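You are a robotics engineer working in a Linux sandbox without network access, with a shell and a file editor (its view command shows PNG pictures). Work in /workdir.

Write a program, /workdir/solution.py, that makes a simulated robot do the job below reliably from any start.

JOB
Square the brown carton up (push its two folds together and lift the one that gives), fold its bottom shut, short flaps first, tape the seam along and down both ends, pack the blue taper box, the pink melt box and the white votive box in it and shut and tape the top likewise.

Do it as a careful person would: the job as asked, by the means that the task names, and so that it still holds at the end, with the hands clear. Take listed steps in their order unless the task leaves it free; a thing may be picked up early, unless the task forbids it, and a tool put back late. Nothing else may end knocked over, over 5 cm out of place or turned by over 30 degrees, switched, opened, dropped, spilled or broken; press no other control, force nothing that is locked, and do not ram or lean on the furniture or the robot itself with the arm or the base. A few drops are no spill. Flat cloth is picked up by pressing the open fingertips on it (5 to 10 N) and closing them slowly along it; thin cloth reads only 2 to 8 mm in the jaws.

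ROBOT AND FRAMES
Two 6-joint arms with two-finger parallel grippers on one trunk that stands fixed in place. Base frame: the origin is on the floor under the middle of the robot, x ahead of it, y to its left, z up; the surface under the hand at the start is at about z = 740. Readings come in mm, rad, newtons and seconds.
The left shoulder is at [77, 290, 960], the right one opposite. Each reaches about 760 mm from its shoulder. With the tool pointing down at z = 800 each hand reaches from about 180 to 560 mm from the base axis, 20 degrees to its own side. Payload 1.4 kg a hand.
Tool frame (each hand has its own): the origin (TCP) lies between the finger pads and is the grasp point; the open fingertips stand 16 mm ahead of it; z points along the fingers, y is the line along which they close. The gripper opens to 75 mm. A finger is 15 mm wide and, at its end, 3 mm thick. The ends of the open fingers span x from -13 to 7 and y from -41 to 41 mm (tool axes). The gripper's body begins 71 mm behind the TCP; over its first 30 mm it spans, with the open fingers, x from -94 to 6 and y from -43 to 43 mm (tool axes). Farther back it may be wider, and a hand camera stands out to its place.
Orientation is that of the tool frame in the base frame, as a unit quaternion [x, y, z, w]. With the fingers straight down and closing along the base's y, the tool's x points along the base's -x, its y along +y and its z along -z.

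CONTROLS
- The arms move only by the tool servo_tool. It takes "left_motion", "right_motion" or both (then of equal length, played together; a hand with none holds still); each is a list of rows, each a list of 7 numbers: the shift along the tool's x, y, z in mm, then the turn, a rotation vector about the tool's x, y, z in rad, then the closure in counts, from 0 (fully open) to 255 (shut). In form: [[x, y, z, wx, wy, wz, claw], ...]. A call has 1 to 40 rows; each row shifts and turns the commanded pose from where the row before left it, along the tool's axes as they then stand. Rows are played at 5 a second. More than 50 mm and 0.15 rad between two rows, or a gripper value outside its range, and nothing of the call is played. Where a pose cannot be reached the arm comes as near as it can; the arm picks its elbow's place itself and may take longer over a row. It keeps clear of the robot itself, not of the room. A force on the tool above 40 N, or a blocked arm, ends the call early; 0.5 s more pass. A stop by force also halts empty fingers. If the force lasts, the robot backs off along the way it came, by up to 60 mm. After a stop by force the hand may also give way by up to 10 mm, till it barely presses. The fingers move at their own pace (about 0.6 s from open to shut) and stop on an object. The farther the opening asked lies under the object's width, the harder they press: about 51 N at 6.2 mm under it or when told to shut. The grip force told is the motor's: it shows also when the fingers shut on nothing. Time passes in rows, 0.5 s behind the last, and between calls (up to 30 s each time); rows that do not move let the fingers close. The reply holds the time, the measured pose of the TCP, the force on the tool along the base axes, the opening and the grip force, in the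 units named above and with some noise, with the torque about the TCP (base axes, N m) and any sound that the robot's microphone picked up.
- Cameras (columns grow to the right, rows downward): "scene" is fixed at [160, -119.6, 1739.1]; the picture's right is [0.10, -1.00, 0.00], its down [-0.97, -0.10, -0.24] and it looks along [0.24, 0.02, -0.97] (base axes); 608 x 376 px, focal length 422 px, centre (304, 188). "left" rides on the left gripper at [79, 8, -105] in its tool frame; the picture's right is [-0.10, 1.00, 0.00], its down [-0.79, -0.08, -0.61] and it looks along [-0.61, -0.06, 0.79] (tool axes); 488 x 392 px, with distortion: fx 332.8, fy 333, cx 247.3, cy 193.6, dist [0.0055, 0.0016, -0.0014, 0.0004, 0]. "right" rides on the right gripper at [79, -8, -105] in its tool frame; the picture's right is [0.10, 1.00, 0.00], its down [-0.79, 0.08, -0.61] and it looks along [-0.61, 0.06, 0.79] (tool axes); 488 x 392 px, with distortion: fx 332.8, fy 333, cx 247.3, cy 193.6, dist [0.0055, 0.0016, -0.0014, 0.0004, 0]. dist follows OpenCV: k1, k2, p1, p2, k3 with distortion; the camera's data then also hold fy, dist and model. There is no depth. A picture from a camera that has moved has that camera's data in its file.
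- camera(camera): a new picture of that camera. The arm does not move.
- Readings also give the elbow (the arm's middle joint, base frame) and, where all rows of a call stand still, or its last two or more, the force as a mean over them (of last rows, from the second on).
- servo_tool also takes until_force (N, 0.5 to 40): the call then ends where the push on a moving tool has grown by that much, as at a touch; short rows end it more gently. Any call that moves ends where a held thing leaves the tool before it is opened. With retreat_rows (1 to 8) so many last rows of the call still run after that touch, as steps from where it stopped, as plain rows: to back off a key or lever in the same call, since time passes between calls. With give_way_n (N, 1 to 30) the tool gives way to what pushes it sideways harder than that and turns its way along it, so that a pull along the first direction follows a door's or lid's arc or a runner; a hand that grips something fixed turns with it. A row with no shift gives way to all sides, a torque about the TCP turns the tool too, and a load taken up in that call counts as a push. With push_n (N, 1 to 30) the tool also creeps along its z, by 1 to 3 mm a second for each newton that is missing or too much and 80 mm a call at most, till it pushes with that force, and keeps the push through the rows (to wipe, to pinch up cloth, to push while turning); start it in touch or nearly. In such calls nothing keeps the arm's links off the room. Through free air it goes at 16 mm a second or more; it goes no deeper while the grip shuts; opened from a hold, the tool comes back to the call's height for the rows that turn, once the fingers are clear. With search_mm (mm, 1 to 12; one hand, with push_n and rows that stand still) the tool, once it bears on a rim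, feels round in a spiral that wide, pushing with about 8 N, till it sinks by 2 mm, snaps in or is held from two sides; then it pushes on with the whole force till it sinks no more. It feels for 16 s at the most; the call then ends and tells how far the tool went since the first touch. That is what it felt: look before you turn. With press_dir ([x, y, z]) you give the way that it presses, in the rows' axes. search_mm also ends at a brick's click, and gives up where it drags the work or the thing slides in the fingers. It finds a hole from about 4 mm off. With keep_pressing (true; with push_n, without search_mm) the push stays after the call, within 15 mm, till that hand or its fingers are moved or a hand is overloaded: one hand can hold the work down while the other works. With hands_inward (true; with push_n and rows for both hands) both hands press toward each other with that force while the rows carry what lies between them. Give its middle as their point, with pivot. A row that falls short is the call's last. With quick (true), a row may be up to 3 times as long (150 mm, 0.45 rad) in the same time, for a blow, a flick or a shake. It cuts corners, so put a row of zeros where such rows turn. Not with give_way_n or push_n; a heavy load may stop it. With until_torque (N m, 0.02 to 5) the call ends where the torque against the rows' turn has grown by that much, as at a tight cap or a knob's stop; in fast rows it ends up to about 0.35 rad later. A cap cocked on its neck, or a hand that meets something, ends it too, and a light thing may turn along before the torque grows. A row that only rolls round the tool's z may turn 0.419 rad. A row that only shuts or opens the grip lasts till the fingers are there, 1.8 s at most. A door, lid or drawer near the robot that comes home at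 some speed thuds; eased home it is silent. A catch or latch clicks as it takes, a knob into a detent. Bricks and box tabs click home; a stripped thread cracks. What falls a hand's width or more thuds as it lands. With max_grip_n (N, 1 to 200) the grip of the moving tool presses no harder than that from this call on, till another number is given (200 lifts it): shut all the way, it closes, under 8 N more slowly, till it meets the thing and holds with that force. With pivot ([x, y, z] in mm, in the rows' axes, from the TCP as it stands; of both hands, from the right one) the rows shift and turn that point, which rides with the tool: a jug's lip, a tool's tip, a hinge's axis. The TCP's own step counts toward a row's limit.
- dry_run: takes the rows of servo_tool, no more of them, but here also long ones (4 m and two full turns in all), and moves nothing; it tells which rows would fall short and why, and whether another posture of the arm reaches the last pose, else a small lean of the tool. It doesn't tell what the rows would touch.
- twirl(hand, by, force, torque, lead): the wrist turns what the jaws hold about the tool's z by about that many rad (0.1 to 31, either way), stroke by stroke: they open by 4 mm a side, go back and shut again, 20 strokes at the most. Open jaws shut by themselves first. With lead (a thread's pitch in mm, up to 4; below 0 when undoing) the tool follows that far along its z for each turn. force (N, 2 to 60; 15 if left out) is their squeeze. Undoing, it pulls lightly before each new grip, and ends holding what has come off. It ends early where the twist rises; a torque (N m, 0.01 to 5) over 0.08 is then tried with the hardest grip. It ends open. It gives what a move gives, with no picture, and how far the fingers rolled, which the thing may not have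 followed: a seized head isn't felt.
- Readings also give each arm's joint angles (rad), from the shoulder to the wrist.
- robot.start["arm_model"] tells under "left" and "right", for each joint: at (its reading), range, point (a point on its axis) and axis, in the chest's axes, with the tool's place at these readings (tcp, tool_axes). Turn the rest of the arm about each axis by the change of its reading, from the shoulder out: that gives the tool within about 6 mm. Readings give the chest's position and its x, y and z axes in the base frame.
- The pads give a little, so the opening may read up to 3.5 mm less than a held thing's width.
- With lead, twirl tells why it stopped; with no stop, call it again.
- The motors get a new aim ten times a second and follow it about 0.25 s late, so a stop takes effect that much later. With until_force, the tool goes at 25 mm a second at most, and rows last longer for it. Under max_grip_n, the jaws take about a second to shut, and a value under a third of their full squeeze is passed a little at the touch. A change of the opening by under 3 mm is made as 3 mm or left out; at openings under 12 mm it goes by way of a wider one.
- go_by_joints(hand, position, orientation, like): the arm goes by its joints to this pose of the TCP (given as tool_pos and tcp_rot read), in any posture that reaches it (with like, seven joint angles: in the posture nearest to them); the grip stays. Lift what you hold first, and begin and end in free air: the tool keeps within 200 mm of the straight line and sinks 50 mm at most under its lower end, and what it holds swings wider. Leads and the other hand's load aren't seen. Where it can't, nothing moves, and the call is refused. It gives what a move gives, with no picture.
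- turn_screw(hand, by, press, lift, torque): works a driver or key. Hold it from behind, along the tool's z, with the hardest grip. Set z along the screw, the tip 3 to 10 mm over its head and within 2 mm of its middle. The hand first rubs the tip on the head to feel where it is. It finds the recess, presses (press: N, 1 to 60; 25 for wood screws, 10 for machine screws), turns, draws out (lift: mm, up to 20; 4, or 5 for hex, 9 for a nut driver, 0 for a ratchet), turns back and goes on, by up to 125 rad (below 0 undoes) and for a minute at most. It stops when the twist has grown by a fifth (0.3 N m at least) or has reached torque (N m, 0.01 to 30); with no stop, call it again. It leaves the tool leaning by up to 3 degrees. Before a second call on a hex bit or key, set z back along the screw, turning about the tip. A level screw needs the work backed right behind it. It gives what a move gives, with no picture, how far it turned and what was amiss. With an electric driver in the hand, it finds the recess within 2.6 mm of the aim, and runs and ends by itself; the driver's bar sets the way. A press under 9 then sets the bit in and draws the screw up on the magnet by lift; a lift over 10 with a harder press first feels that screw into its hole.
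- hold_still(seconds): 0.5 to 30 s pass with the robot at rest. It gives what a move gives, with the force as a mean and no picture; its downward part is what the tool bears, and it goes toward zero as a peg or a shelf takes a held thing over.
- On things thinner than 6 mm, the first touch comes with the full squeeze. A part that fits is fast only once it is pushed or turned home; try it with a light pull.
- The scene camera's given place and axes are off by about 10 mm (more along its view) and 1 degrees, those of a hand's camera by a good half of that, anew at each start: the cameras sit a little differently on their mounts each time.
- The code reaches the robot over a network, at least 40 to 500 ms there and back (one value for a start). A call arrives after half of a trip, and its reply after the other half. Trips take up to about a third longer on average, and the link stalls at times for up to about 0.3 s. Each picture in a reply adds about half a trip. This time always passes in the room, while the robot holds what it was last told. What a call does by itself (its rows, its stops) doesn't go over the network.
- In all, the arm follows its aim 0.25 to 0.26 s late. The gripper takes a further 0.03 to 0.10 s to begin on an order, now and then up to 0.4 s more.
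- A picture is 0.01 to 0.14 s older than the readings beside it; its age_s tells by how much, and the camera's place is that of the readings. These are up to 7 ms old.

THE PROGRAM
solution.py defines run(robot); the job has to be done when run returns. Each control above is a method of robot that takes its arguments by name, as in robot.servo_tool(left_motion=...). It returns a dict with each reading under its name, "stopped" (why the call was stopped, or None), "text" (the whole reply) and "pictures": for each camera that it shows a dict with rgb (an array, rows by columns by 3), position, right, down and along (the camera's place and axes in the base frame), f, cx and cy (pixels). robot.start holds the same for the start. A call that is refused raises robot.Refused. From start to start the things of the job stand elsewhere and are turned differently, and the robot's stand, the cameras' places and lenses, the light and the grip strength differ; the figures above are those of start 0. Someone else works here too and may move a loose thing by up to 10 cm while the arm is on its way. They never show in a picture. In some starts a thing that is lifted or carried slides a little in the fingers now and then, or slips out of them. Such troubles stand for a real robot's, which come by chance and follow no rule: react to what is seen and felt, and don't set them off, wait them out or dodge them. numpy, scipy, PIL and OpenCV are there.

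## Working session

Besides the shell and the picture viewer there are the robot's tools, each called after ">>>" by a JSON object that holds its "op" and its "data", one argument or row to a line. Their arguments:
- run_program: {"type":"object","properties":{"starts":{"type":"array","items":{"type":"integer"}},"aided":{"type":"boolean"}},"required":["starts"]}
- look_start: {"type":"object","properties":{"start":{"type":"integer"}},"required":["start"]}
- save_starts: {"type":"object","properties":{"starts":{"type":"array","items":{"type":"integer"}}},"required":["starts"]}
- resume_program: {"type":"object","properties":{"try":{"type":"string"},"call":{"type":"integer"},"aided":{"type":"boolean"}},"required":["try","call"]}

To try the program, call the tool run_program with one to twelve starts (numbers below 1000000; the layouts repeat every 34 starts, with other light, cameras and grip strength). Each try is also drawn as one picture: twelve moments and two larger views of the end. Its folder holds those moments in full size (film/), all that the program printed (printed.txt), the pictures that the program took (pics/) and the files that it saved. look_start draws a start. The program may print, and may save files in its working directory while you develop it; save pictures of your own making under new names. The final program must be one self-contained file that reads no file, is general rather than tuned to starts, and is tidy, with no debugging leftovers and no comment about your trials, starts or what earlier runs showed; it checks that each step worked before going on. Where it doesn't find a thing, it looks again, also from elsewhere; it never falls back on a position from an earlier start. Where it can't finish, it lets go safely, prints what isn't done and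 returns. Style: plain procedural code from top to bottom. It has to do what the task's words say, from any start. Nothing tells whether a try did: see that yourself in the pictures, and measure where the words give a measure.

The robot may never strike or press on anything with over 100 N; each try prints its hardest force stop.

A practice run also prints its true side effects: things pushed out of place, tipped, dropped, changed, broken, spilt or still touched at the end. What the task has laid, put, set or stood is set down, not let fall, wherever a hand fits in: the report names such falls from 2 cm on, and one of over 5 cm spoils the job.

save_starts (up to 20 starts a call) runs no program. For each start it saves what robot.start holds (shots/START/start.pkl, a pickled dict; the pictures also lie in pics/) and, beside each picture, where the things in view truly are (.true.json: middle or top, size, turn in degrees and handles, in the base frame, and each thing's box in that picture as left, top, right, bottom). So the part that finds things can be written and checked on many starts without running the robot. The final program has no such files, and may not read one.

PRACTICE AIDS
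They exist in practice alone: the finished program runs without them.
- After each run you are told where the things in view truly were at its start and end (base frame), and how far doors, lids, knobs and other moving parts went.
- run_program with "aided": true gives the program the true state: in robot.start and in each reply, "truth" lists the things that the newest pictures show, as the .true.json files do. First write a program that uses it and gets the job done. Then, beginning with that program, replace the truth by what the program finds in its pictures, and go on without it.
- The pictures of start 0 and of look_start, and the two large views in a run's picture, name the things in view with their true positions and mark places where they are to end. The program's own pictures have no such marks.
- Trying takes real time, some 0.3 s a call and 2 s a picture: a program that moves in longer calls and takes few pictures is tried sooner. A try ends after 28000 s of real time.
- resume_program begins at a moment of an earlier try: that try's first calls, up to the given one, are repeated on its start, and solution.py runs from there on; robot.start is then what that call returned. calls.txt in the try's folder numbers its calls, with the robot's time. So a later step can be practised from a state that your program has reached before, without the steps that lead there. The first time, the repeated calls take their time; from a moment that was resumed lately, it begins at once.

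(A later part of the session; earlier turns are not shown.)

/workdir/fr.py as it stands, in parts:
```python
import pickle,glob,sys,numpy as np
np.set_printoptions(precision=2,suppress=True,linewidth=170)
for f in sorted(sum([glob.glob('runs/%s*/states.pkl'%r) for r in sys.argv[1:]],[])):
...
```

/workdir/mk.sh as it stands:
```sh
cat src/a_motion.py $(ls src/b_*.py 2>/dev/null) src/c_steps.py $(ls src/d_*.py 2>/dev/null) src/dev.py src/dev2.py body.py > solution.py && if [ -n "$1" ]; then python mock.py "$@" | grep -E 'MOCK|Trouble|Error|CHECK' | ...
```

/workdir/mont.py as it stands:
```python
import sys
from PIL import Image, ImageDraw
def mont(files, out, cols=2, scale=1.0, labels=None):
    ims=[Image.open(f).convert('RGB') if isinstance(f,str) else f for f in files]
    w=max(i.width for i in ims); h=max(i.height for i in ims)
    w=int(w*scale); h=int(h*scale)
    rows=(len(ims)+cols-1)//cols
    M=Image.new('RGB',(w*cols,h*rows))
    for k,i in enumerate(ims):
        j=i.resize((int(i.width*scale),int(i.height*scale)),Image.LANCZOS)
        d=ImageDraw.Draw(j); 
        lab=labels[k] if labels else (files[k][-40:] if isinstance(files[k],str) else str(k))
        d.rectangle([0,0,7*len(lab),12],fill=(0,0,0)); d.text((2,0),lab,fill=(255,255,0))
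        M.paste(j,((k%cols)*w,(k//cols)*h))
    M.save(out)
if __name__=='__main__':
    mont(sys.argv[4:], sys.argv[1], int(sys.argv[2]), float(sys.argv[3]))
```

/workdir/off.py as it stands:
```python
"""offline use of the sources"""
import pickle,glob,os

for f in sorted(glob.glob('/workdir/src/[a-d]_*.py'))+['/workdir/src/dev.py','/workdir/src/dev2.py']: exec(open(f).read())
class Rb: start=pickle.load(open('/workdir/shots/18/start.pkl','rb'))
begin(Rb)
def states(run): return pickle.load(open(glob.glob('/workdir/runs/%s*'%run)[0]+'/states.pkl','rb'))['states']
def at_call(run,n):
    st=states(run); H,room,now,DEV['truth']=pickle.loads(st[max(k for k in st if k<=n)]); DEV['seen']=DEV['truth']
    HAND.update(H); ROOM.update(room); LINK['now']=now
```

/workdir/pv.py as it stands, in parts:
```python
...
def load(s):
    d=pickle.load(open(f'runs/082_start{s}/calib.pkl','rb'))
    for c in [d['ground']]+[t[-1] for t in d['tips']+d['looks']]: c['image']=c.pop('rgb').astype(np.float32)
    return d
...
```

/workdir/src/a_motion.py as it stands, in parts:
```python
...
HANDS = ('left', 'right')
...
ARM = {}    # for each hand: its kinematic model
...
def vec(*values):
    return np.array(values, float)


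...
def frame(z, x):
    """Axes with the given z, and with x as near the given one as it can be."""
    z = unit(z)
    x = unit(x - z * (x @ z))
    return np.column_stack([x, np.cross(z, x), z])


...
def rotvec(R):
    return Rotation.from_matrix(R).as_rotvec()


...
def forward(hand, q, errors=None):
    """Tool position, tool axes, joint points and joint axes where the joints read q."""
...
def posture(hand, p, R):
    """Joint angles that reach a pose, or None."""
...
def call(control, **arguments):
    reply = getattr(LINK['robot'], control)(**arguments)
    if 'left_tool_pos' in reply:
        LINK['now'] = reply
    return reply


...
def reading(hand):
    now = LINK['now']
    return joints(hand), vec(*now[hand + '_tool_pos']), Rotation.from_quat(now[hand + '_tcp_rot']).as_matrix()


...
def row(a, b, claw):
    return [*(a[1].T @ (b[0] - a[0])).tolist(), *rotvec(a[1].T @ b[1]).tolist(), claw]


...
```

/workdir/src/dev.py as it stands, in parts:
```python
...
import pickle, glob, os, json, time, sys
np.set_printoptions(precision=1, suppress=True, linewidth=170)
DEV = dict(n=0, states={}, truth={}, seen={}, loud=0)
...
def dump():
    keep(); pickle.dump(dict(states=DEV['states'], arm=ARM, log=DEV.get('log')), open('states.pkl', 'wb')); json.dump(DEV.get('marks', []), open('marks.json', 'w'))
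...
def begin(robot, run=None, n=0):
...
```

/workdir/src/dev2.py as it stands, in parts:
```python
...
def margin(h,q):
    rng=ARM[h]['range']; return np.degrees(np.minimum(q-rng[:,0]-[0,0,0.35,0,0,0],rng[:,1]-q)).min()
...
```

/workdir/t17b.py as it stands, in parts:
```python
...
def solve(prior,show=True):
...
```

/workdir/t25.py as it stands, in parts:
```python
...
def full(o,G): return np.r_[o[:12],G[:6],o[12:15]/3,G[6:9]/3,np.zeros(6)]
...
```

>>> {"op": "run_program", "data": {
  "starts": [5,12,23,31,46,8],
  "aided": true
}}

```text
start 5: the program ran to its end; ended at 147 s after 41 calls; force stops 0; side effects: carton left is still touched; picture: runs/085_start5/film.png
truly, at the start (base frame, mm): brown carton middle [428.0, -58.0, 742.0], turned -73.0 degrees; blue taper box middle [564.0, 310.0, 753.0], turned 2.0 degrees; brown carton inside top [386.0, -71.0, 818.0], turned -73.0 degrees; pink melt box middle [342.0, 209.0, 757.0], turned -169.0 degrees; white votive box middle [554.0, 181.0, 760.0], turned -54.0 degrees; purple wax rosette middle [398.0, 386.0, 766.0], turned 132.0 degrees; teal wax rosette middle [458.0, 386.0, 766.0], turned -154.0 degrees; brown carton left bottom flap middle [338.0, -54.0, 748.0], turned to 0.0 degrees (shut 90.0, open 0.0); brown carton front bottom flap middle [343.0, -84.0, 742.0], turned to 0.0 degrees (shut 90.0, open 0.0); brown carton back bottom flap middle [388.0, -227.0, 751.0], turned to 0.0 degrees (shut 90.0, open 0.0); pink wax bloom middle [398.0, 444.0, 766.0], turned 95.0 degrees; brown carton left wall middle [419.0, -29.0, 748.0], turned to 2.0 degrees (shut 90.0, open 0.0); tall wax cactus middle [518.0, 415.0, 782.0], turned -117.0 degrees; plant board middle [458.0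, 415.0, 750.0], turned -90.0 degrees; brown carton back wall middle [472.0, -201.0, 751.0], turned to 178.0 degrees (shut 90.0, open 0.0); brown carton left top flap middle [501.0, -4.0, 748.0], turned to 0.0 degrees (shut 90.0, open 0.0)
truly, at the end (base frame, mm): brown carton middle [428.0, -58.0, 742.0], turned -73.0 degrees; blue taper box middle [564.0, 310.0, 753.0], turned 2.0 degrees; brown carton inside top [386.0, -71.0, 818.0], turned -73.0 degrees; pink melt box middle [342.0, 209.0, 757.0], turned -169.0 degrees; white votive box middle [554.0, 181.0, 760.0], turned -54.0 degrees; brown carton left wall middle [419.0, -29.0, 748.0], turned to 2.0 degrees (shut 90.0, open 0.0); brown carton left bottom flap middle [338.0, -54.0, 748.0], turned to 0.0 degrees (shut 90.0, open 0.0); brown carton front bottom flap middle [343.0, -84.0, 742.0], turned to 0.1 degrees (shut 90.0, open 0.0); brown carton left top flap middle [501.0, -4.0, 748.0], turned to 0.0 degrees (shut 90.0, open 0.0); brown carton back wall middle [472.0, -201.0, 751.0], turned to 178.0 degrees (shut 90.0, open 0.0); brown carton back bottom flap middle [388.0, -227.0, 751.0], turned to 0.0 degrees (shut 90.0, open 0.0); brown carton back top flap middle [557.0, -175.0, 751.0], turned to 0.0 degrees (shut 90.0, open 0.0); green tape gun middle [462.0, -393.0, 769.0], turned 6.0 degrees; carton leaflet middle [818.0, -139.0, 873.0], turned -90.0 degrees; purple wax rosette middle [398.0, 386.0, 766.0], turned 132.0 degrees; teal wax rosette middle [458.0, 386.0, 766.0], turned -154.0 degrees
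truly, parts that move: brown carton left bottom flap turns from 90 (shut) to 0 (open) degrees: 0 at the start, 0 to 0 on the way, 0 at the end; brown carton front bottom flap turns from 90 (shut) to 0 (open) degrees: 0 at the start, 0 to 0.1 on the way, 0.1 at the end; brown carton back bottom flap turns from 90 (shut) to 0 (open) degrees: 0 at the start, 0 to 0 on the way, 0 at the end; brown carton left wall turns from 90 (shut) to 0 (open) degrees: 2 at the start, 2 to 2 on the way, 2 at the end; brown carton back wall turns from 90 (shut) to 0 (open) degrees: 178 at the start, 178 to 178 on the way, 178 at the end; brown carton left top flap turns from 90 (shut) to 0 (open) degrees: 0 at the start, 0 to 0 on the way, 0 at the end; brown carton front top flap turns from 90 (shut) to 0 (open) degrees: 0 at the start, 0 to 0 on the way, 0 at the end; brown carton back top flap turns from 90 (shut) to 0 (open) degrees: 0 at the start, 0 to 0 on the way, 0 at the end
calib 0.9230769230769231 [184, 59, 103, 80, 74, 106, 80, 22, 67, 94, 64, 52, 52] [-1.4  1.1 16.7 -0.2  0.1  0.2 -1.1 -3.1  0.4]
flat [-3.4 -0.3  0.1]
left [ 0.4 -0.4  0.6  2.8 -2.2 -3.6 14.3  6.5 -9.1 -9.  -7.4 -3.4 -0.3  0.   0.5] touch ['-2.1 t0']
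solution.py:1445: RuntimeWarning: invalid value encountered in arccos
  play({hand: [way(spot + Z * 7, R, -Z * k) for k in (3, 8)]}, shift=5); out.append('%.1f t%d' % (place(hand)[2] - 747, np.degrees(np.arccos(-pose(hand)[1][2, 2]))))
body:1445 <- run:1359 ValueError('cannot convert float NaN to integer')

start 12: the program ran to its end; ended at 142 s after 52 calls; force stops 0; side effects: none; picture: runs/085_start12/film.png
truly, at the start (base frame, mm): brown carton middle [488.0, -231.0, 742.0], turned -99.0 degrees; blue taper box middle [521.0, 78.0, 753.0], turned -33.0 degrees; brown carton inside top [444.0, -224.0, 818.0], turned -99.0 degrees; pink melt box middle [436.0, -44.0, 757.0], turned 10.0 degrees; white votive box middle [702.0, -30.0, 760.0], turned 24.0 degrees; brown carton left bottom flap middle [409.0, -188.0, 748.0], turned to 0.0 degrees (shut 90.0, open 0.0); brown carton front bottom flap middle [401.0, -217.0, 742.0], turned to 0.0 degrees (shut 90.0, open 0.0); brown carton back bottom flap middle [377.0, -365.0, 751.0], turned to 0.0 degrees (shut 90.0, open 0.0); brown carton left wall middle [493.0, -201.0, 748.0], turned to 2.0 degrees (shut 90.0, open 0.0); pink wax bloom middle [498.0, 244.0, 766.0], turned 95.0 degrees; brown carton back wall middle [465.0, -379.0, 751.0], turned to 178.0 degrees (shut 90.0, open 0.0); brown carton left top flap middle [577.0, -214.0, 748.0], turned to 0.0 degrees (shut 90.0, open 0.0); concrete candle trough middle [578.0, 440.0, 763.0], turned -90.0 degrees; purple wax rosette middle [498.0, 186.0, 766.0], turned 132.0 degrees; brown carton front top flap middle [576.0, -245.0, 742.0], turned to 0.0 degrees (shut 90.0, open 0.0); yellow wax bloom middle [498.0, 636.0, 766.0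], turned -53.0 degrees
truly, at the end (base frame, mm): brown carton middle [488.0, -231.0, 742.0], turned -99.0 degrees; blue taper box middle [521.0, 78.0, 753.0], turned -33.0 degrees; brown carton inside top [444.0, -224.0, 818.0], turned -99.0 degrees; pink melt box middle [430.0, -45.0, 757.0], turned 7.0 degrees; white votive box middle [702.0, -30.0, 760.0], turned 24.0 degrees
truly, parts that move: brown carton left bottom flap turns from 90 (shut) to 0 (open) degrees: 0 at the start, 0 to 0 on the way, 0 at the end; brown carton front bottom flap turns from 90 (shut) to 0 (open) degrees: 0 at the start, 0 to 0.1 on the way, 0.1 at the end; brown carton back bottom flap turns from 90 (shut) to 0 (open) degrees: 0 at the start, 0 to 0 on the way, 0 at the end; brown carton left wall turns from 90 (shut) to 0 (open) degrees: 2 at the start, 2 to 2 on the way, 2 at the end; brown carton back wall turns from 90 (shut) to 0 (open) degrees: 178 at the start, 178 to 178 on the way, 178 at the end; brown carton left top flap turns from 90 (shut) to 0 (open) degrees: 0 at the start, 0 to 0 on the way, 0 at the end; brown carton front top flap turns from 90 (shut) to 0 (open) degrees: 0 at the start, 0 to 0 on the way, -0 at the end; brown carton back top flap turns from 90 (shut) to 0 (open) degrees: 0 at the start, 0 to 0 on the way, 0 at the end
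calib 0.9230769230769231 [138, 102, 115, 105, 130, 88, 67, 91, 61, 11, 49, 59, 55] [ -4.1   1.    2.3  -0.1   1.1  -0.5 -29.4  -2.9  -0.2]
flat [ 0.2 -0.9 -1.2]
left [-0.5  0.3  0.3 -0.6 -1.7  2.3  0.3  6.   0.5  3.5  1.  -1.4 -0.3 -0.1 -0.4] touch []
right [ -0.3   0.7  -0.4  -2.   -3.4  -0.1  -6.4 -10.9   1.4  -4.7   2.1   2.4  -0.2   0.3  -0.1] touch ['-1.4 t0', '0.2 t0']
pink w 0.0 off -12.1 yaw 0.7 closing 100
route:415 <- travel:438 <- body:1454 <- run:1359 Trouble('a pose is out of reach')

start 23: the program ran to its end; ended at 199 s after 75 calls; force stops 0; side effects: none; picture: runs/085_start23/film.png
truly, at the start (base frame, mm): brown carton middle [411.0, -144.0, 742.0], turned -12.0 degrees; blue taper box middle [391.0, 189.0, 753.0], turned -96.0 degrees; brown carton inside top [402.0, -188.0, 818.0], turned -12.0 degrees; pink melt box middle [538.0, 227.0, 757.0], turned 14.0 degrees; white votive box middle [541.0, 98.0, 760.0], turned -38.0 degrees; brown carton left bottom flap middle [364.0, -221.0, 748.0], turned to 0.0 degrees (shut 90.0, open 0.0); brown carton left wall middle [382.0, -138.0, 748.0], turned to 2.0 degrees (shut 90.0, open 0.0); brown carton front bottom flap middle [392.0, -231.0, 742.0], turned to 0.1 degrees (shut 90.0, open 0.0); brown carton left top flap middle [400.0, -55.0, 748.0], turned to 0.0 degrees (shut 90.0, open 0.0); brown carton front top flap middle [430.0, -57.0, 742.0], turned to 0.0 degrees (shut 90.0, open 0.0); brown carton back bottom flap middle [539.0, -263.0, 751.0], turned to 0.0 degrees (shut 90.0, open 0.0); brown carton back wall middle [558.0, -176.0, 751.0], turned to 178.0 degrees (shut 90.0, open 0.0); brown carton back top flap middle [577.0, -89.0, 751.0], turned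 to 0.0 degrees (shut 90.0, open 0.0); green tape gun middle [412.0, -443.0, 769.0], turned 6.0 degrees; teal wax rosette middle [408.0, 336.0, 766.0], turned -154.0 degrees; plant board middle [408.0, 365.0, 750.0], turned -90.0 degrees
truly, at the end (base frame, mm): blue taper box middle [391.0, 189.0, 753.0], turned -96.0 degrees; brown carton inside top [400.0, -187.0, 818.0], turned -13.0 degrees; pink melt box middle [538.0, 229.0, 757.0], turned 15.0 degrees; white votive box middle [542.0, 99.0, 760.0], turned -37.0 degrees; green tape gun middle [412.0, -445.0, 769.0], turned 6.0 degrees; brown carton front bottom flap middle [391.0, -230.0, 742.0], turned to 0.1 degrees (shut 90.0, open 0.0); brown carton left bottom flap middle [362.0, -219.0, 748.0], turned to 0.0 degrees (shut 90.0, open 0.0); brown carton back bottom flap middle [537.0, -262.0, 751.0], turned to 0.0 degrees (shut 90.0, open 0.0); brown carton right bottom flap middle [567.0, -265.0, 744.0], turned to 0.0 degrees (shut 90.0, open 0.0); brown carton left wall middle [381.0, -136.0, 748.0], turned to 2.0 degrees (shut 90.0, open 0.0); brown carton back wall middle [556.0, -176.0, 751.0], turned to 178.0 degrees (shut 90.0, open 0.0); brown carton left top flap middle [399.0, -54.0, 748.0], turned to 0.0 degrees (shut 90.0, open 0.0); brown carton front top flap middle [429.0, -56.0, 742.0], turned to 0.0 degrees (shut 90.0, open 0.0)
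truly, parts that move: brown carton left bottom flap turns from 90 (shut) to 0 (open) degrees: 0 at the start, 0 to 0 on the way, 0 at the end; brown carton left wall turns from 90 (shut) to 0 (open) degrees: 2 at the start, 2 to 2 on the way, 2 at the end; brown carton front bottom flap turns from 90 (shut) to 0 (open) degrees: 0.1 at the start, 0.1 to 0.1 on the way, 0.1 at the end; brown carton left top flap turns from 90 (shut) to 0 (open) degrees: 0 at the start, 0 to 0 on the way, 0 at the end; brown carton front top flap turns from 90 (shut) to 0 (open) degrees: 0 at the start, 0 to 0 on the way, 0 at the end; brown carton back bottom flap turns from 90 (shut) to 0 (open) degrees: 0 at the start, 0 to 0 on the way, 0 at the end; brown carton back wall turns from 90 (shut) to 0 (open) degrees: 178 at the start, 178 to 178 on the way, 178 at the end; brown carton back top flap turns from 90 (shut) to 0 (open) degrees: 0 at the start, 0 to 0 on the way, 0 at the end
calib 1.0 [162, 54, 81, 77, 66, 106, 94, 95, 65, 94, 94, 100, 56] [-0.6  1.9  6.4  0.3 -0.4 -0.4  6.4  5.3 -0.4]
flat [2.6 1.1 0. ]
left [-0.3 -0.  -0.  -0.3  0.8 -0.6 -3.  -6.7 -4.3 -4.4 -6.3  7.  -0.5 -0.5  0.2] touch ['1.8 t12']
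right [-0.5  0.5  0.7 -0.3  1.   2.3  5.9  5.6  1.7 -2.   5.5  3.8  0.5  0.5  0.4] touch ['-1.1 t0', '-1.4 t0']
pink w 51.1 off 1.9 yaw 0.9 closing 104
white w 43.8 off 2.2 yaw 1.1 closing 51
gun w 21.8 [-0.   1.5 -1.6] yaw 0.2

start 31: the program ran to its end; ended at 158 s after 48 calls; force stops 0; side effects: carton left is still touched; picture: runs/085_start31/film.png
truly, at the start (base frame, mm): brown carton middle [337.0, -21.0, 742.0], turned -83.0 degrees; blue taper box middle [388.0, 248.0, 753.0], turned -7.0 degrees; brown carton inside top [293.0, -26.0, 818.0], turned -83.0 degrees; pink melt box middle [490.0, 130.0, 757.0], turned -2.0 degrees; white votive box middle [623.0, 120.0, 760.0], turned 107.0 degrees; purple wax rosette middle [398.0, 336.0, 766.0], turned 132.0 degrees; brown carton left bottom flap middle [249.0, -1.0, 748.0], turned to 0.0 degrees (shut 90.0, open 0.0); brown carton front bottom flap middle [249.0, -32.0, 742.0], turned to 0.0 degrees (shut 90.0, open 0.0); teal wax rosette middle [458.0, 336.0, 766.0], turned -154.0 degrees; brown carton left wall middle [333.0, 9.0, 748.0], turned to 2.0 degrees (shut 90.0, open 0.0); brown carton back bottom flap middle [268.0, -181.0, 751.0], turned to 0.0 degrees (shut 90.0, open 0.0); pink wax bloom middle [398.0, 394.0, 766.0], turned 95.0 degrees; brown carton back wall middle [356.0, -169.0, 751.0], turned to 178.0 degrees (shut 90.0, open 0.0); plant board middle [458.0, 365.0, 750.0], turned -90.0 degrees; tall wax cactus middle [518.0, 365.0, 782.0], turned -117.0 degrees; brown carton left top flap middle [418.0, 20.0, 748.0], turned to 0.0 degrees (shut 90.0, open 0.0)
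truly, at the end (base frame, mm): brown carton middle [335.0, -24.0, 742.0], turned -81.0 degrees; blue taper box middle [388.0, 248.0, 753.0], turned -7.0 degrees; brown carton inside top [291.0, -31.0, 818.0], turned -81.0 degrees; pink melt box middle [490.0, 130.0, 757.0], turned -2.0 degrees; white votive box middle [623.0, 120.0, 760.0], turned 107.0 degrees; brown carton left wall middle [330.0, 6.0, 748.0], turned to 2.0 degrees (shut 90.0, open 0.0); brown carton left bottom flap middle [246.0, -8.0, 748.0], turned to 0.0 degrees (shut 90.0, open 0.0); brown carton front bottom flap middle [247.0, -38.0, 742.0], turned to 0.1 degrees (shut 90.0, open 0.0); brown carton left top flap middle [414.0, 19.0, 748.0], turned to 0.0 degrees (shut 90.0, open 0.0); brown carton front top flap middle [423.0, -10.0, 742.0], turned to 0.0 degrees (shut 90.0, open 0.0); brown carton back wall middle [359.0, -172.0, 751.0], turned to 178.0 degrees (shut 90.0, open 0.0); brown carton back bottom flap middle [272.0, -186.0, 751.0], turned to 0.0 degrees (shut 90.0, open 0.0); brown carton back top flap middle [447.0, -158.0, 751.0], turned to 0.0 degrees (shut 90.0, open 0.0); purple wax rosette middle [398.0, 336.0, 766.0], turned 132.0 degrees; teal wax rosette middle [458.0, 336.0, 766.0], turned -154.0 degrees; plant board middle [458.0, 365.0, 750.0], turned -90.0 degrees
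truly, parts that move: brown carton left bottom flap turns from 90 (shut) to 0 (open) degrees: 0 at the start, 0 to 0 on the way, 0 at the end; brown carton front bottom flap turns from 90 (shut) to 0 (open) degrees: 0 at the start, 0 to 0.1 on the way, 0.1 at the end; brown carton left wall turns from 90 (shut) to 0 (open) degrees: 2 at the start, 2 to 2 on the way, 2 at the end; brown carton back bottom flap turns from 90 (shut) to 0 (open) degrees: 0 at the start, 0 to 0 on the way, 0 at the end; brown carton back wall turns from 90 (shut) to 0 (open) degrees: 178 at the start, 178 to 178 on the way, 178 at the end; brown carton left top flap turns from 90 (shut) to 0 (open) degrees: 0 at the start, 0 to 0 on the way, 0 at the end; brown carton front top flap turns from 90 (shut) to 0 (open) degrees: 0 at the start, 0 to 0 on the way, 0 at the end; brown carton back top flap turns from 90 (shut) to 0 (open) degrees: 0 at the start, 0 to 0 on the way, 0 at the end
   #24 right hand out of reach, approached as far as the arm can: row 27 (row 27: the arm would meet the robot's body; short by 4.0 mm and 0.105 rad)
calib 0.9230769230769231 [129, 5, 97, 35, 80, 44, 80, 81, 66, 95, 70, 57, 47] [ 0.9  2.6 -0.9  0.7 -0.2  0.1  8.4 14.   0.6]
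flat [-7.6  3.9 -0.4]
left [ 0.4 -0.2  0.1  2.  -0.1  0.3  7.7  3.1 -3.  -0.9 -1.1  2.3  0.1 -0.2  0.1] touch ['1.6 t0', '4.7 t7']
solution.py:1445: RuntimeWarning: invalid value encountered in arccos
  play({hand: [way(spot + Z * 7, R, -Z * k) for k in (3, 8)]}, shift=5); out.append('%.1f t%d' % (place(hand)[2] - 747, np.degrees(np.arccos(-pose(hand)[1][2, 2]))))
body:1445 <- run:1359 ValueError('cannot convert float NaN to integer')

start 46: the program ran to its end; ended at 150 s after 54 calls; force stops 0; side effects: none; picture: runs/085_start46/film.png
truly, at the start (base frame, mm): blue taper box middle [521.0, 78.0, 753.0], turned -33.0 degrees; brown carton inside top [444.0, -224.0, 818.0], turned -99.0 degrees; pink melt box middle [436.0, -44.0, 757.0], turned 10.0 degrees; white votive box middle [702.0, -30.0, 760.0], turned 24.0 degrees; brown carton front bottom flap middle [401.0, -217.0, 742.0], turned to 0.0 degrees (shut 90.0, open 0.0); brown carton left bottom flap middle [409.0, -188.0, 748.0], turned to 0.0 degrees (shut 90.0, open 0.0); brown carton back bottom flap middle [377.0, -365.0, 751.0], turned to 0.0 degrees (shut 90.0, open 0.0); brown carton right bottom flap middle [376.0, -395.0, 744.0], turned to -0.0 degrees (shut 90.0, open 0.0); brown carton left wall middle [493.0, -201.0, 748.0], turned to 2.0 degrees (shut 90.0, open 0.0); brown carton back wall middle [465.0, -379.0, 751.0], turned to 178.0 degrees (shut 90.0, open 0.0); brown carton right wall middle [460.0, -409.0, 744.0], turned to 2.0 degrees (shut 90.0, open 0.0); pink wax bloom middle [498.0, 244.0, 766.0], turned 95.0 degrees; brown carton left top flap middle [577.0, -214.0, 748.0], turned to 0.0 degrees (shut 90.0, open 0.0); brown carton front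 top flap middle [576.0, -245.0, 742.0], turned to 0.0 degrees (shut 90.0, open 0.0); concrete candle trough middle [578.0, 440.0, 763.0], turned -90.0 degrees; purple wax rosette middle [498.0, 186.0, 766.0], turned 132.0 degrees
truly, at the end (base frame, mm): brown carton middle [488.0, -231.0, 742.0], turned -99.0 degrees; blue taper box middle [521.0, 78.0, 753.0], turned -33.0 degrees; brown carton inside top [444.0, -224.0, 818.0], turned -99.0 degrees; pink melt box middle [436.0, -41.0, 757.0], turned 10.0 degrees; white votive box middle [702.0, -30.0, 760.0], turned 24.0 degrees
truly, parts that move: brown carton front bottom flap turns from 90 (shut) to 0 (open) degrees: 0 at the start, 0 to 0.1 on the way, 0.1 at the end; brown carton left bottom flap turns from 90 (shut) to 0 (open) degrees: 0 at the start, 0 to 0 on the way, 0 at the end; brown carton back bottom flap turns from 90 (shut) to 0 (open) degrees: 0 at the start, 0 to 0 on the way, 0 at the end; brown carton right bottom flap turns from 90 (shut) to 0 (open) degrees: -0 at the start, -0 to -0 on the way, 0 at the end; brown carton left wall turns from 90 (shut) to 0 (open) degrees: 2 at the start, 2 to 2 on the way, 2 at the end; brown carton back wall turns from 90 (shut) to 0 (open) degrees: 178 at the start, 178 to 178 on the way, 178 at the end; brown carton right wall turns from 90 (shut) to 0 (open) degrees: 2 at the start, 2 to 2 on the way, 2 at the end; brown carton left top flap turns from 90 (shut) to 0 (open) degrees: 0 at the start, 0 to 0 on the way, 0 at the end
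   #23 right hand out of reach, approached as far as the arm can: row 19 (row 19: the arm would meet the robot's body; short by 2.0 mm and 0.087 rad)
calib 0.9230769230769231 [94, 91, 59, 73, 98, 58, 52, 47, 14, 52, 54, 57, 38] [ 0.9 -3.9  1.5 -0.  -0.3 -0.7 17.3 -8.6 -0.4]
flat [-2.8  1.6  0. ]
left [-0.4  0.5 -0.3  0.2 -1.6  2.6  0.   7.3 -2.7 -8.2 -2.6 -1.8 -0.2 -0.6 -0.2] touch []
right [ -0.2  -0.3   0.1  -1.6  -3.5  -0.7  -7.2 -10.4   0.1   0.    3.   -2.4  -0.2   0.4  -0.2] touch ['3.7 t0', '4.4 t0']
pink w 51.2 off -3.0 yaw -0.5 closing 100
route:415 <- travel:438 <- body:1454 <- run:1359 Trouble('a pose is out of reach')

start 8: the program ran to its end; ended at 130 s after 41 calls; force stops 0; side effects: carton left is still touched; picture: runs/085_start8/film.png
truly, at the start (base frame, mm): blue taper box middle [512.0, 73.0, 753.0], turned -124.0 degrees; brown carton inside top [478.0, -133.0, 818.0], turned -110.0 degrees; pink melt box middle [355.0, 11.0, 757.0], turned -169.0 degrees; white votive box middle [368.0, 119.0, 760.0], turned 39.0 degrees; brown carton back bottom flap middle [385.0, -258.0, 751.0], turned to 0.0 degrees (shut 90.0, open 0.0); brown carton front bottom flap middle [437.0, -117.0, 742.0], turned to 0.0 degrees (shut 90.0, open 0.0); brown carton left bottom flap middle [451.0, -90.0, 748.0], turned to 0.0 degrees (shut 90.0, open 0.0); purple wax rosette middle [448.0, 236.0, 766.0], turned 132.0 degrees; brown carton back wall middle [468.0, -289.0, 751.0], turned to 178.0 degrees (shut 90.0, open 0.0); brown carton left wall middle [531.0, -120.0, 748.0], turned to 2.0 degrees (shut 90.0, open 0.0); pink wax bloom middle [448.0, 294.0, 766.0], turned 95.0 degrees; teal wax rosette middle [508.0, 236.0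, 766.0], turned -154.0 degrees; plant board middle [508.0, 265.0, 750.0], turned -90.0 degrees; brown carton back top flap middle [552.0, -319.0, 751.0], turned to 0.0 degrees (shut 90.0, open 0.0); brown carton front top flap middle [604.0, -179.0, 742.0], turned to 0.0 degrees (shut 90.0, open 0.0); brown carton left top flap middle [610.0, -149.0, 748.0], turned to 0.0 degrees (shut 90.0, open 0.0)
truly, at the end (base frame, mm): brown carton middle [520.0, -147.0, 742.0], turned -110.0 degrees; blue taper box middle [512.0, 73.0, 753.0], turned -124.0 degrees; brown carton inside top [478.0, -132.0, 818.0], turned -110.0 degrees; pink melt box middle [355.0, 11.0, 757.0], turned -169.0 degrees; white votive box middle [368.0, 119.0, 760.0], turned 39.0 degrees; brown carton left wall middle [530.0, -119.0, 748.0], turned to 2.0 degrees (shut 90.0, open 0.0); brown carton left bottom flap middle [450.0, -90.0, 748.0], turned to 0.0 degrees (shut 90.0, open 0.0); brown carton front bottom flap middle [436.0, -117.0, 742.0], turned to 0.1 degrees (shut 90.0, open 0.0); brown carton left top flap middle [610.0, -148.0, 748.0], turned to 0.0 degrees (shut 90.0, open 0.0); brown carton front top flap middle [603.0, -178.0, 742.0], turned to 0.0 degrees (shut 90.0, open 0.0); brown carton back wall middle [469.0, -288.0, 751.0], turned to 178.0 degrees (shut 90.0, open 0.0); brown carton back bottom flap middle [385.0, -258.0, 751.0], turned to 0.0 degrees (shut 90.0, open 0.0); brown carton back top flap middle [552.0, -318.0, 751.0], turned to 0.0 degrees (shut 90.0, open 0.0); teal wax rosette middle [508.0, 236.0, 766.0], turned -154.0 degrees; purple wax rosette middle [448.0, 236.0, 766.0], turned 132.0 degrees; carton leaflet middle [869.0, -237.0, 873.0], turned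 -87.0 degrees
truly, parts that move: brown carton back bottom flap turns from 90 (shut) to 0 (open) degrees: 0 at the start, 0 to 0 on the way, 0 at the end; brown carton front bottom flap turns from 90 (shut) to 0 (open) degrees: 0 at the start, 0 to 0.1 on the way, 0.1 at the end; brown carton left bottom flap turns from 90 (shut) to 0 (open) degrees: 0 at the start, 0 to 0 on the way, 0 at the end; brown carton back wall turns from 90 (shut) to 0 (open) degrees: 178 at the start, 178 to 178 on the way, 178 at the end; brown carton left wall turns from 90 (shut) to 0 (open) degrees: 2 at the start, 2 to 2 on the way, 2 at the end; brown carton back top flap turns from 90 (shut) to 0 (open) degrees: 0 at the start, 0 to 0 on the way, 0 at the end; brown carton front top flap turns from 90 (shut) to 0 (open) degrees: 0 at the start, 0 to 0 on the way, 0 at the end; brown carton left top flap turns from 90 (shut) to 0 (open) degrees: 0 at the start, 0 to 0 on the way, 0 at the end
calib 1.0 [172, 55, 74, 49, 105, 71, 56, 48, 52, 94, 81, 80, 57] [ 0.9  3.7 17.   0.1 -0.2 -0.   5.7  2.9 -1. ]
flat [-0.8 -0.  -0.4]
left [-0.2  0.2  0.1  2.5 -0.9  0.3 11.   2.1 -4.8 -1.5 -5.6  1.  -0.4 -0.3  0.1] touch ['0.5 t22']
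solution.py:1445: RuntimeWarning: invalid value encountered in arccos
  play({hand: [way(spot + Z * 7, R, -Z * k) for k in (3, 8)]}, shift=5); out.append('%.1f t%d' % (place(hand)[2] - 747, np.degrees(np.arccos(-pose(hand)[1][2, 2]))))
body:1445 <- run:1359 ValueError('cannot convert float NaN to integer')
```

```bash
cd /workdir && ls runs/085_start12/pics | grep png | tail -5; tail -12 runs/085_start12/calls.txt | cut -c1-200; python mont.py view/m.png 4 0.75 $(ls runs/085_start12/pics/*.png | tail -2) $(ls runs/085_start46/pics/*.png | tail -2)
```

```text
033_right.png
036_right.png
039_scene.png
057_left.png
063_left.png
41 114.8 s servo_tool
42 121.5 s servo_tool
43 122.6 s servo_tool
44 122.7 s camera
45 124.6 s servo_tool
46 125.6 s servo_tool
47 126.6 s servo_tool
48 131.2 s servo_tool
49 131.3 s camera
50 133.0 s servo_tool
51 134.4 s servo_tool
52 141.7 s servo_tool
```

View /workdir/view/m.png

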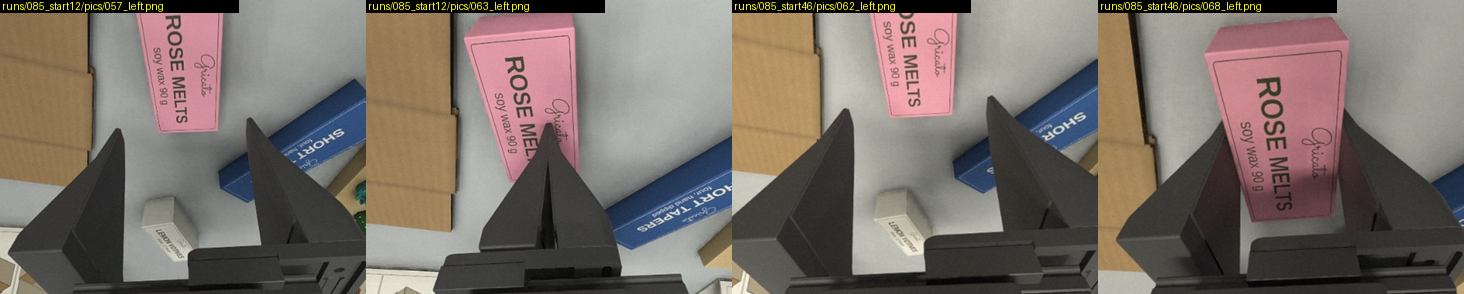

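```bash
cd /workdir && cat tr.py; python tr.py 085_start12 42 48 left;  python tr.py 085_start46 44 50 left
```

```text
"""tr.py RUN first last : hands and carton per call"""
import sys
exec(open('off.py').read())
st=states(sys.argv[1])
for k in sorted(st):
    if int(sys.argv[2])<=k<=int(sys.argv[3]):
        H,room,now,T=pickle.loads(st[k]); LINK['now']=now; HAND.update(H); DEV['truth']=DEV['seen']=T
        out='#%d'%k
        for h in (sys.argv[4:] or HANDS):
            g=H[h]['goal']; out+=' %s%s e%s F%s w%d'%(h[0].upper(),ints(place(h)),ints(place(h)-g[0]-g[1]@TIP),ints(now[h+'_ft_force']),opening(h))
        print(out,end=''); state()
#42 L(424,-45,823) e(-1,-3,3) F(0,-1,1) w74  root(488,-231,742) y-99 t0
#43 L(448,-44,823) e(12,0,4) F(-3,3,1) w74  root(488,-231,742) y-99 t0
#44 L(448,-44,823) e(-1,-3,3) F(-3,3,1) w74  root(488,-231,742) y-99 t0
#45 L(432,-48,753) e(-1,-4,3) F(-4,3,1) w74  root(488,-231,742) y-99 t0
#46 L(434,-44,753) e(-1,-4,3) F(-4,2,0) w74  root(488,-231,742) y-99 t0
#47 L(442,-54,771) e(6,-10,17) F(-2,2,1) w74  root(488,-231,742) y-99 t0
#44 L(429,-48,818) e(2,-5,6) F(-5,5,0) w74  root(488,-231,742) y-99 t0
#45 L(448,-43,827) e(12,1,8) F(-4,3,0) w74  root(488,-231,742) y-99 t0
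#46 L(448,-43,827) e(1,-5,6) F(-4,3,0) w74  root(488,-231,742) y-99 t0
#47 L(429,-45,759) e(2,-5,5) F(-4,5,1) w74  root(488,-231,742) y-99 t0
#48 L(444,-54,762) e(2,-5,5) F(-3,3,1) w74  root(488,-231,742) y-99 t0
#49 L(430,-43,745) e(-6,1,-9) F(3,-3,-1) w74  root(488,-231,742) y-99 t0
```

```bash
cd /workdir; grep -l "'log'" *.py; cat runs/085_start12/calls.txt | head -5; ls runs/085_start12
```

```text
fr.py
solution.py
1 4.0 s servo_tool
2 4.1 s camera
3 15.6 s servo_tool
4 15.7 s camera
5 18.3 s servo_tool
calib.pkl
calls.txt
film
film.png
marks.json
pics
printed.txt
solution.py
states.pkl
```

```bash
cd /workdir && cp body.py body_calib.py && cat > body.py <<'E'
def body(robot):
    begin(robot); rng = np.random.default_rng(3); C = {}; Q = {}; log = []
    for hand in HANDS:
        sg = 1 if hand == 'left' else -1
        C[hand] = vec(400, 300 * sg, 980), frame(-Z, -X); Q[hand] = posture(hand, *C[hand])
        call('go_by_joints', hand=hand, position=C[hand][0].tolist(), orientation=Rotation.from_matrix(C[hand][1]).as_quat().tolist())
    log.append(('start', {h: (C[h], reading(h)) for h in HANDS}))
    for k in range(140):
        size = 25 if k % 10 == 0 else 5 if k % 10 in (1, 5) else 0.7 if k % 20 < 10 else 1.5
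        rows = {}
        for hand in HANDS:
            sg = 1 if hand == 'left' else -1
            for _ in range(5000):
                q = Q[hand] + np.radians(rng.normal(0, size, 6)) * (0.5, 1, 1, 1.3, 1, 1.5); p, R = forward(hand, q)[:2]
                if 280 < p[0] < 530 and 150 < p[1] * sg < 450 and 880 < p[2] < 1080 and margin(hand, q) > 12 and R[2, 2] < -0.5 and abs(q[4] - 1.57) < 1: break
            else: q = Q[hand]
            n = 16 if size > 10 else 4 if size > 3 else 2
            path = [C[hand]] + [forward(hand, Q[hand] + (q - Q[hand]) * (i + 1) / n)[:2] for i in range(n)]; path += path[-1:]
            rows[hand + '_motion'] = [row(a, b, 0) for a, b in zip(path, path[1:])]; C[hand] = path[-1]; Q[hand] = q
        r = call('servo_tool', **rows)
        log.append((size, {h: (C[h], reading(h)) for h in HANDS}))
        if k % 7 == 0: call('hold_still', seconds=1.0); log.append(('wait', {h: (C[h], reading(h)) for h in HANDS}))
    pickle.dump((log, ARM), open('lag.pkl', 'wb'))
E
sh mk.sh
```

```text
(no output)
```

>>> {"op": "run_program", "data": {
  "starts": [12,5],
  "aided": true
}}

```text
start 12: the program ran to its end; ended at 256 s after 162 calls; force stops 0; side effects: none; picture: runs/086_start12/film.png
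truly, at the start (base frame, mm): brown carton middle [488.0, -231.0, 742.0], turned -99.0 degrees; blue taper box middle [521.0, 78.0, 753.0], turned -33.0 degrees; brown carton inside top [444.0, -224.0, 818.0], turned -99.0 degrees; pink melt box middle [436.0, -44.0, 757.0], turned 10.0 degrees; white votive box middle [702.0, -30.0, 760.0], turned 24.0 degrees; brown carton left bottom flap middle [409.0, -188.0, 748.0], turned to 0.0 degrees (shut 90.0, open 0.0); brown carton front bottom flap middle [401.0, -217.0, 742.0], turned to 0.0 degrees (shut 90.0, open 0.0); brown carton back bottom flap middle [377.0, -365.0, 751.0], turned to 0.0 degrees (shut 90.0, open 0.0); brown carton left wall middle [493.0, -201.0, 748.0], turned to 2.0 degrees (shut 90.0, open 0.0); pink wax bloom middle [498.0, 244.0, 766.0], turned 95.0 degrees; brown carton back wall middle [465.0, -379.0, 751.0], turned to 178.0 degrees (shut 90.0, open 0.0); brown carton left top flap middle [577.0, -214.0, 748.0], turned to 0.0 degrees (shut 90.0, open 0.0); concrete candle trough middle [578.0, 440.0, 763.0], turned -90.0 degrees; purple wax rosette middle [498.0, 186.0, 766.0], turned 132.0 degrees; brown carton front top flap middle [576.0, -245.0, 742.0], turned to 0.0 degrees (shut 90.0, open 0.0); yellow wax bloom middle [498.0, 636.0, 766.0], turned -53.0 degrees
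truly, at the end (base frame, mm): blue taper box middle [521.0, 78.0, 753.0], turned -33.0 degrees; brown carton inside top [444.0, -224.0, 818.0], turned -99.0 degrees; pink melt box middle [436.0, -44.0, 757.0], turned 10.0 degrees; white votive box middle [702.0, -30.0, 760.0], turned 24.0 degrees; pink wax bloom middle [498.0, 244.0, 766.0], turned 95.0 degrees; purple wax rosette middle [498.0, 186.0, 766.0], turned 132.0 degrees; brown carton back bottom flap middle [377.0, -365.0, 751.0], turned to 0.0 degrees (shut 90.0, open 0.0); teal wax rosette middle [558.0, 186.0, 766.0], turned -154.0 degrees; plant board middle [558.0, 215.0, 750.0], turned -90.0 degrees; brown carton front bottom flap middle [401.0, -217.0, 742.0], turned to 0.0 degrees (shut 90.0, open 0.0); brown carton left bottom flap middle [409.0, -188.0, 748.0], turned to 0.0 degrees (shut 90.0, open 0.0); tall wax cactus middle [618.0, 215.0, 782.0], turned -117.0 degrees; brown carton back wall middle [465.0, -379.0, 751.0], turned to 178.0 degrees (shut 90.0, open 0.0); concrete candle trough middle [578.0, 440.0, 763.0], turned -90.0 degrees; brown carton left wall middle [493.0, -201.0, 748.0], turned to 2.0 degrees (shut 90.0, open 0.0); brown carton back top flap middle [553.0, -393.0, 751.0], turned to 0.0 degrees (shut 90.0, open 0.0)
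truly, parts that move: brown carton left bottom flap turns from 90 (shut) to 0 (open) degrees: 0 at the start, 0 to 0 on the way, 0 at the end; brown carton front bottom flap turns from 90 (shut) to 0 (open) degrees: 0 at the start, 0 to 0 on the way, 0 at the end; brown carton back bottom flap turns from 90 (shut) to 0 (open) degrees: 0 at the start, 0 to 0 on the way, 0 at the end; brown carton left wall turns from 90 (shut) to 0 (open) degrees: 2 at the start, 2 to 2 on the way, 2 at the end; brown carton back wall turns from 90 (shut) to 0 (open) degrees: 178 at the start, 178 to 178 on the way, 178 at the end; brown carton left top flap turns from 90 (shut) to 0 (open) degrees: 0 at the start, 0 to 0 on the way, 0 at the end; brown carton front top flap turns from 90 (shut) to 0 (open) degrees: 0 at the start, 0 to 0 on the way, 0 at the end; brown carton back top flap turns from 90 (shut) to 0 (open) degrees: 0 at the start, 0 to 0 on the way, 0 at the end

start 5: the program ran to its end; ended at 313 s after 162 calls; force stops 0; side effects: none; picture: runs/086_start5/film.png
truly, at the start (base frame, mm): brown carton middle [428.0, -58.0, 742.0], turned -73.0 degrees; blue taper box middle [564.0, 310.0, 753.0], turned 2.0 degrees; brown carton inside top [386.0, -71.0, 818.0], turned -73.0 degrees; pink melt box middle [342.0, 209.0, 757.0], turned -169.0 degrees; white votive box middle [554.0, 181.0, 760.0], turned -54.0 degrees; purple wax rosette middle [398.0, 386.0, 766.0], turned 132.0 degrees; teal wax rosette middle [458.0, 386.0, 766.0], turned -154.0 degrees; brown carton left bottom flap middle [338.0, -54.0, 748.0], turned to 0.0 degrees (shut 90.0, open 0.0); brown carton front bottom flap middle [343.0, -84.0, 742.0], turned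 to 0.0 degrees (shut 90.0, open 0.0); brown carton back bottom flap middle [388.0, -227.0, 751.0], turned to 0.0 degrees (shut 90.0, open 0.0); pink wax bloom middle [398.0, 444.0, 766.0], turned 95.0 degrees; brown carton left wall middle [419.0, -29.0, 748.0], turned to 2.0 degrees (shut 90.0, open 0.0); tall wax cactus middle [518.0, 415.0, 782.0], turned -117.0 degrees; plant board middle [458.0, 415.0, 750.0], turned -90.0 degrees; brown carton back wall middle [472.0, -201.0, 751.0], turned to 178.0 degrees (shut 90.0, open 0.0); brown carton left top flap middle [501.0, -4.0, 748.0], turned to 0.0 degrees (shut 90.0, open 0.0)
truly, at the end (base frame, mm): brown carton middle [428.0, -58.0, 742.0], turned -73.0 degrees; blue taper box middle [564.0, 310.0, 753.0], turned 2.0 degrees; brown carton inside top [386.0, -71.0, 818.0], turned -73.0 degrees; pink melt box middle [342.0, 209.0, 757.0], turned -169.0 degrees; white votive box middle [554.0, 181.0, 760.0], turned -54.0 degrees; purple wax rosette middle [398.0, 386.0, 766.0], turned 132.0 degrees; teal wax rosette middle [458.0, 386.0, 766.0], turned -154.0 degrees; pink wax bloom middle [398.0, 444.0, 766.0], turned 95.0 degrees; plant board middle [458.0, 415.0, 750.0], turned -90.0 degrees; tall wax cactus middle [518.0, 415.0, 782.0], turned -117.0 degrees; brown carton back bottom flap middle [388.0, -227.0, 751.0], turned to 0.0 degrees (shut 90.0, open 0.0); green tape gun middle [462.0, -393.0, 769.0], turned 6.0 degrees; brown carton back wall middle [472.0, -201.0, 751.0], turned to 178.0 degrees (shut 90.0, open 0.0); brown carton front bottom flap middle [343.0, -84.0, 742.0], turned to 0.0 degrees (shut 90.0, open 0.0); brown carton left bottom flap middle [338.0, -54.0, 748.0], turned to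 0.0 degrees (shut 90.0, open 0.0); brown carton left wall middle [419.0, -29.0, 748.0], turned to 2.0 degrees (shut 90.0, open 0.0)
truly, parts that move: brown carton left bottom flap turns from 90 (shut) to 0 (open) degrees: 0 at the start, 0 to 0 on the way, 0 at the end; brown carton front bottom flap turns from 90 (shut) to 0 (open) degrees: 0 at the start, 0 to 0 on the way, 0 at the end; brown carton back bottom flap turns from 90 (shut) to 0 (open) degrees: 0 at the start, 0 to 0 on the way, 0 at the end; brown carton left wall turns from 90 (shut) to 0 (open) degrees: 2 at the start, 2 to 2 on the way, 2 at the end; brown carton back wall turns from 90 (shut) to 0 (open) degrees: 178 at the start, 178 to 178 on the way, 178 at the end; brown carton left top flap turns from 90 (shut) to 0 (open) degrees: 0 at the start, 0 to 0 on the way, 0 at the end; brown carton back top flap turns from 90 (shut) to 0 (open) degrees: 0 at the start, 0 to 0 on the way, 0 at the end; brown carton front top flap turns from 90 (shut) to 0 (open) degrees: 0 at the start, 0 to 0 on the way, 0 at the end
```

```bash
cd /workdir && cat > t28.py <<'E'
exec(open('off.py').read())
from PIL import Image, ImageDraw
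img=np.full((4*190,6*230,3),255,np.uint8); r=0; D={}
def ik(h,p,R,q):
    for _ in range(8):
        a,b,pts,ax=forward(h,q); q=q+np.linalg.solve(np.vstack([np.cross(ax,a-pts).T,ax.T]),np.r_[p-a,rotvec(R@b.T)])
    return q
for s in (12,5):
    log,A=pickle.load(open(f'runs/086_start{s}/lag.pkl','rb')); ARM.update(A)
    for h in HANDS:
        QC=np.array([ik(h,*l[h][0],l[h][1][0]) for k,l in log]); QM=np.array([ik(h,*l[h][1][1:],l[h][1][0]) for k,l in log]); QR=np.array([l[h][1][0] for k,l in log]); K=[k for k,l in log]
        lag=np.degrees(QC-QM); dq=np.degrees(np.diff(QM,axis=0,prepend=QM[:1])); D[s,h]=(K,QC,QM)
        print(s,h,'model mismatch deg',np.round(np.degrees(QM-QR).std(0),2),'wait creep',np.round(np.abs(dq[[k=='wait' for k in K]]).max(0),2))
        print('   up',np.round([np.median(lag[dq[:,j]>.3,j]) for j in range(6)],2),np.round([np.std(lag[dq[:,j]>.3,j]) for j in range(6)],2),'down',np.round([np.median(lag[dq[:,j]<-.3,j]) for j in range(6)],2),np.round([np.std(lag[dq[:,j]<-.3,j]) for j in range(6)],2))
        for j in range(6):
            x0,y0=j*230+115,r*190+95; cv2.line(img,(x0-105,y0),(x0+105,y0),(180,)*3); cv2.line(img,(x0,y0-90),(x0,y0+90),(180,)*3)
            for t in (-2,-1,1,2): cv2.line(img,(x0-105,y0-t*35),(x0+105,y0-t*35),(230,)*3)
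            for i,k in enumerate(K):
                if k!='wait': cv2.circle(img,(int(x0+25*np.arcsinh(dq[i,j]*1.5)),int(y0-35*lag[i,j])),2,{25:(0,0,255),5:(0,160,0)}.get(k,(255,0,0)),-1)
        r+=1
cv2.imwrite('view/m.png',img); pickle.dump(D,open('view/lag.pkl','wb'))
E
sed -i 's/precision=1,/precision=2,/' src/dev.py; python t28.py; sed -i 's/precision=2,/precision=1,/' src/dev.py
```

```text
12 left model mismatch deg [0.04 0.06 0.07 0.08 0.07 0.07] wait creep [0.17 0.12 0.15 0.15 0.17 0.52]
   up [0.31 1.04 0.68 1.3  1.25 0.87] [0.16 0.32 0.32 0.23 0.16 0.28] down [-0.39 -1.42 -1.26 -1.38 -1.32 -1.07] [0.16 0.31 0.4  0.49 0.18 0.22]
12 right model mismatch deg [0.06 0.06 0.08 0.07 0.07 0.07] wait creep [0.13 0.18 0.31 0.26 0.36 0.24]
   up [0.45 0.78 0.86 1.17 1.17 1.01] [0.22 0.39 0.34 0.43 0.32 0.2 ] down [-0.33 -0.95 -1.12 -1.37 -1.14 -0.91] [0.29 0.52 0.42 0.46 0.42 0.35]
5 left model mismatch deg [0.05 0.07 0.09 0.1  0.06 0.07] wait creep [0.08 0.23 0.24 0.33 0.24 0.28]
   up [0.41 1.05 0.68 1.35 0.93 0.95] [0.18 0.38 0.5  0.69 0.14 0.45] down [-0.37 -1.34 -1.43 -1.27 -0.92 -1.02] [0.19 0.29 0.35 0.52 0.19 0.35]
5 right model mismatch deg [0.06 0.07 0.08 0.08 0.08 0.07] wait creep [0.16 0.1  0.17 0.26 0.37 0.44]
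   up [0.3  0.77 0.88 1.48 1.   0.74] [0.37 0.39 0.29 0.54 0.23 0.32] down [-0.5  -0.97 -1.52 -1.52 -1.17 -0.87] [0.27 0.54 0.5  0.3  0.32 0.27]
```

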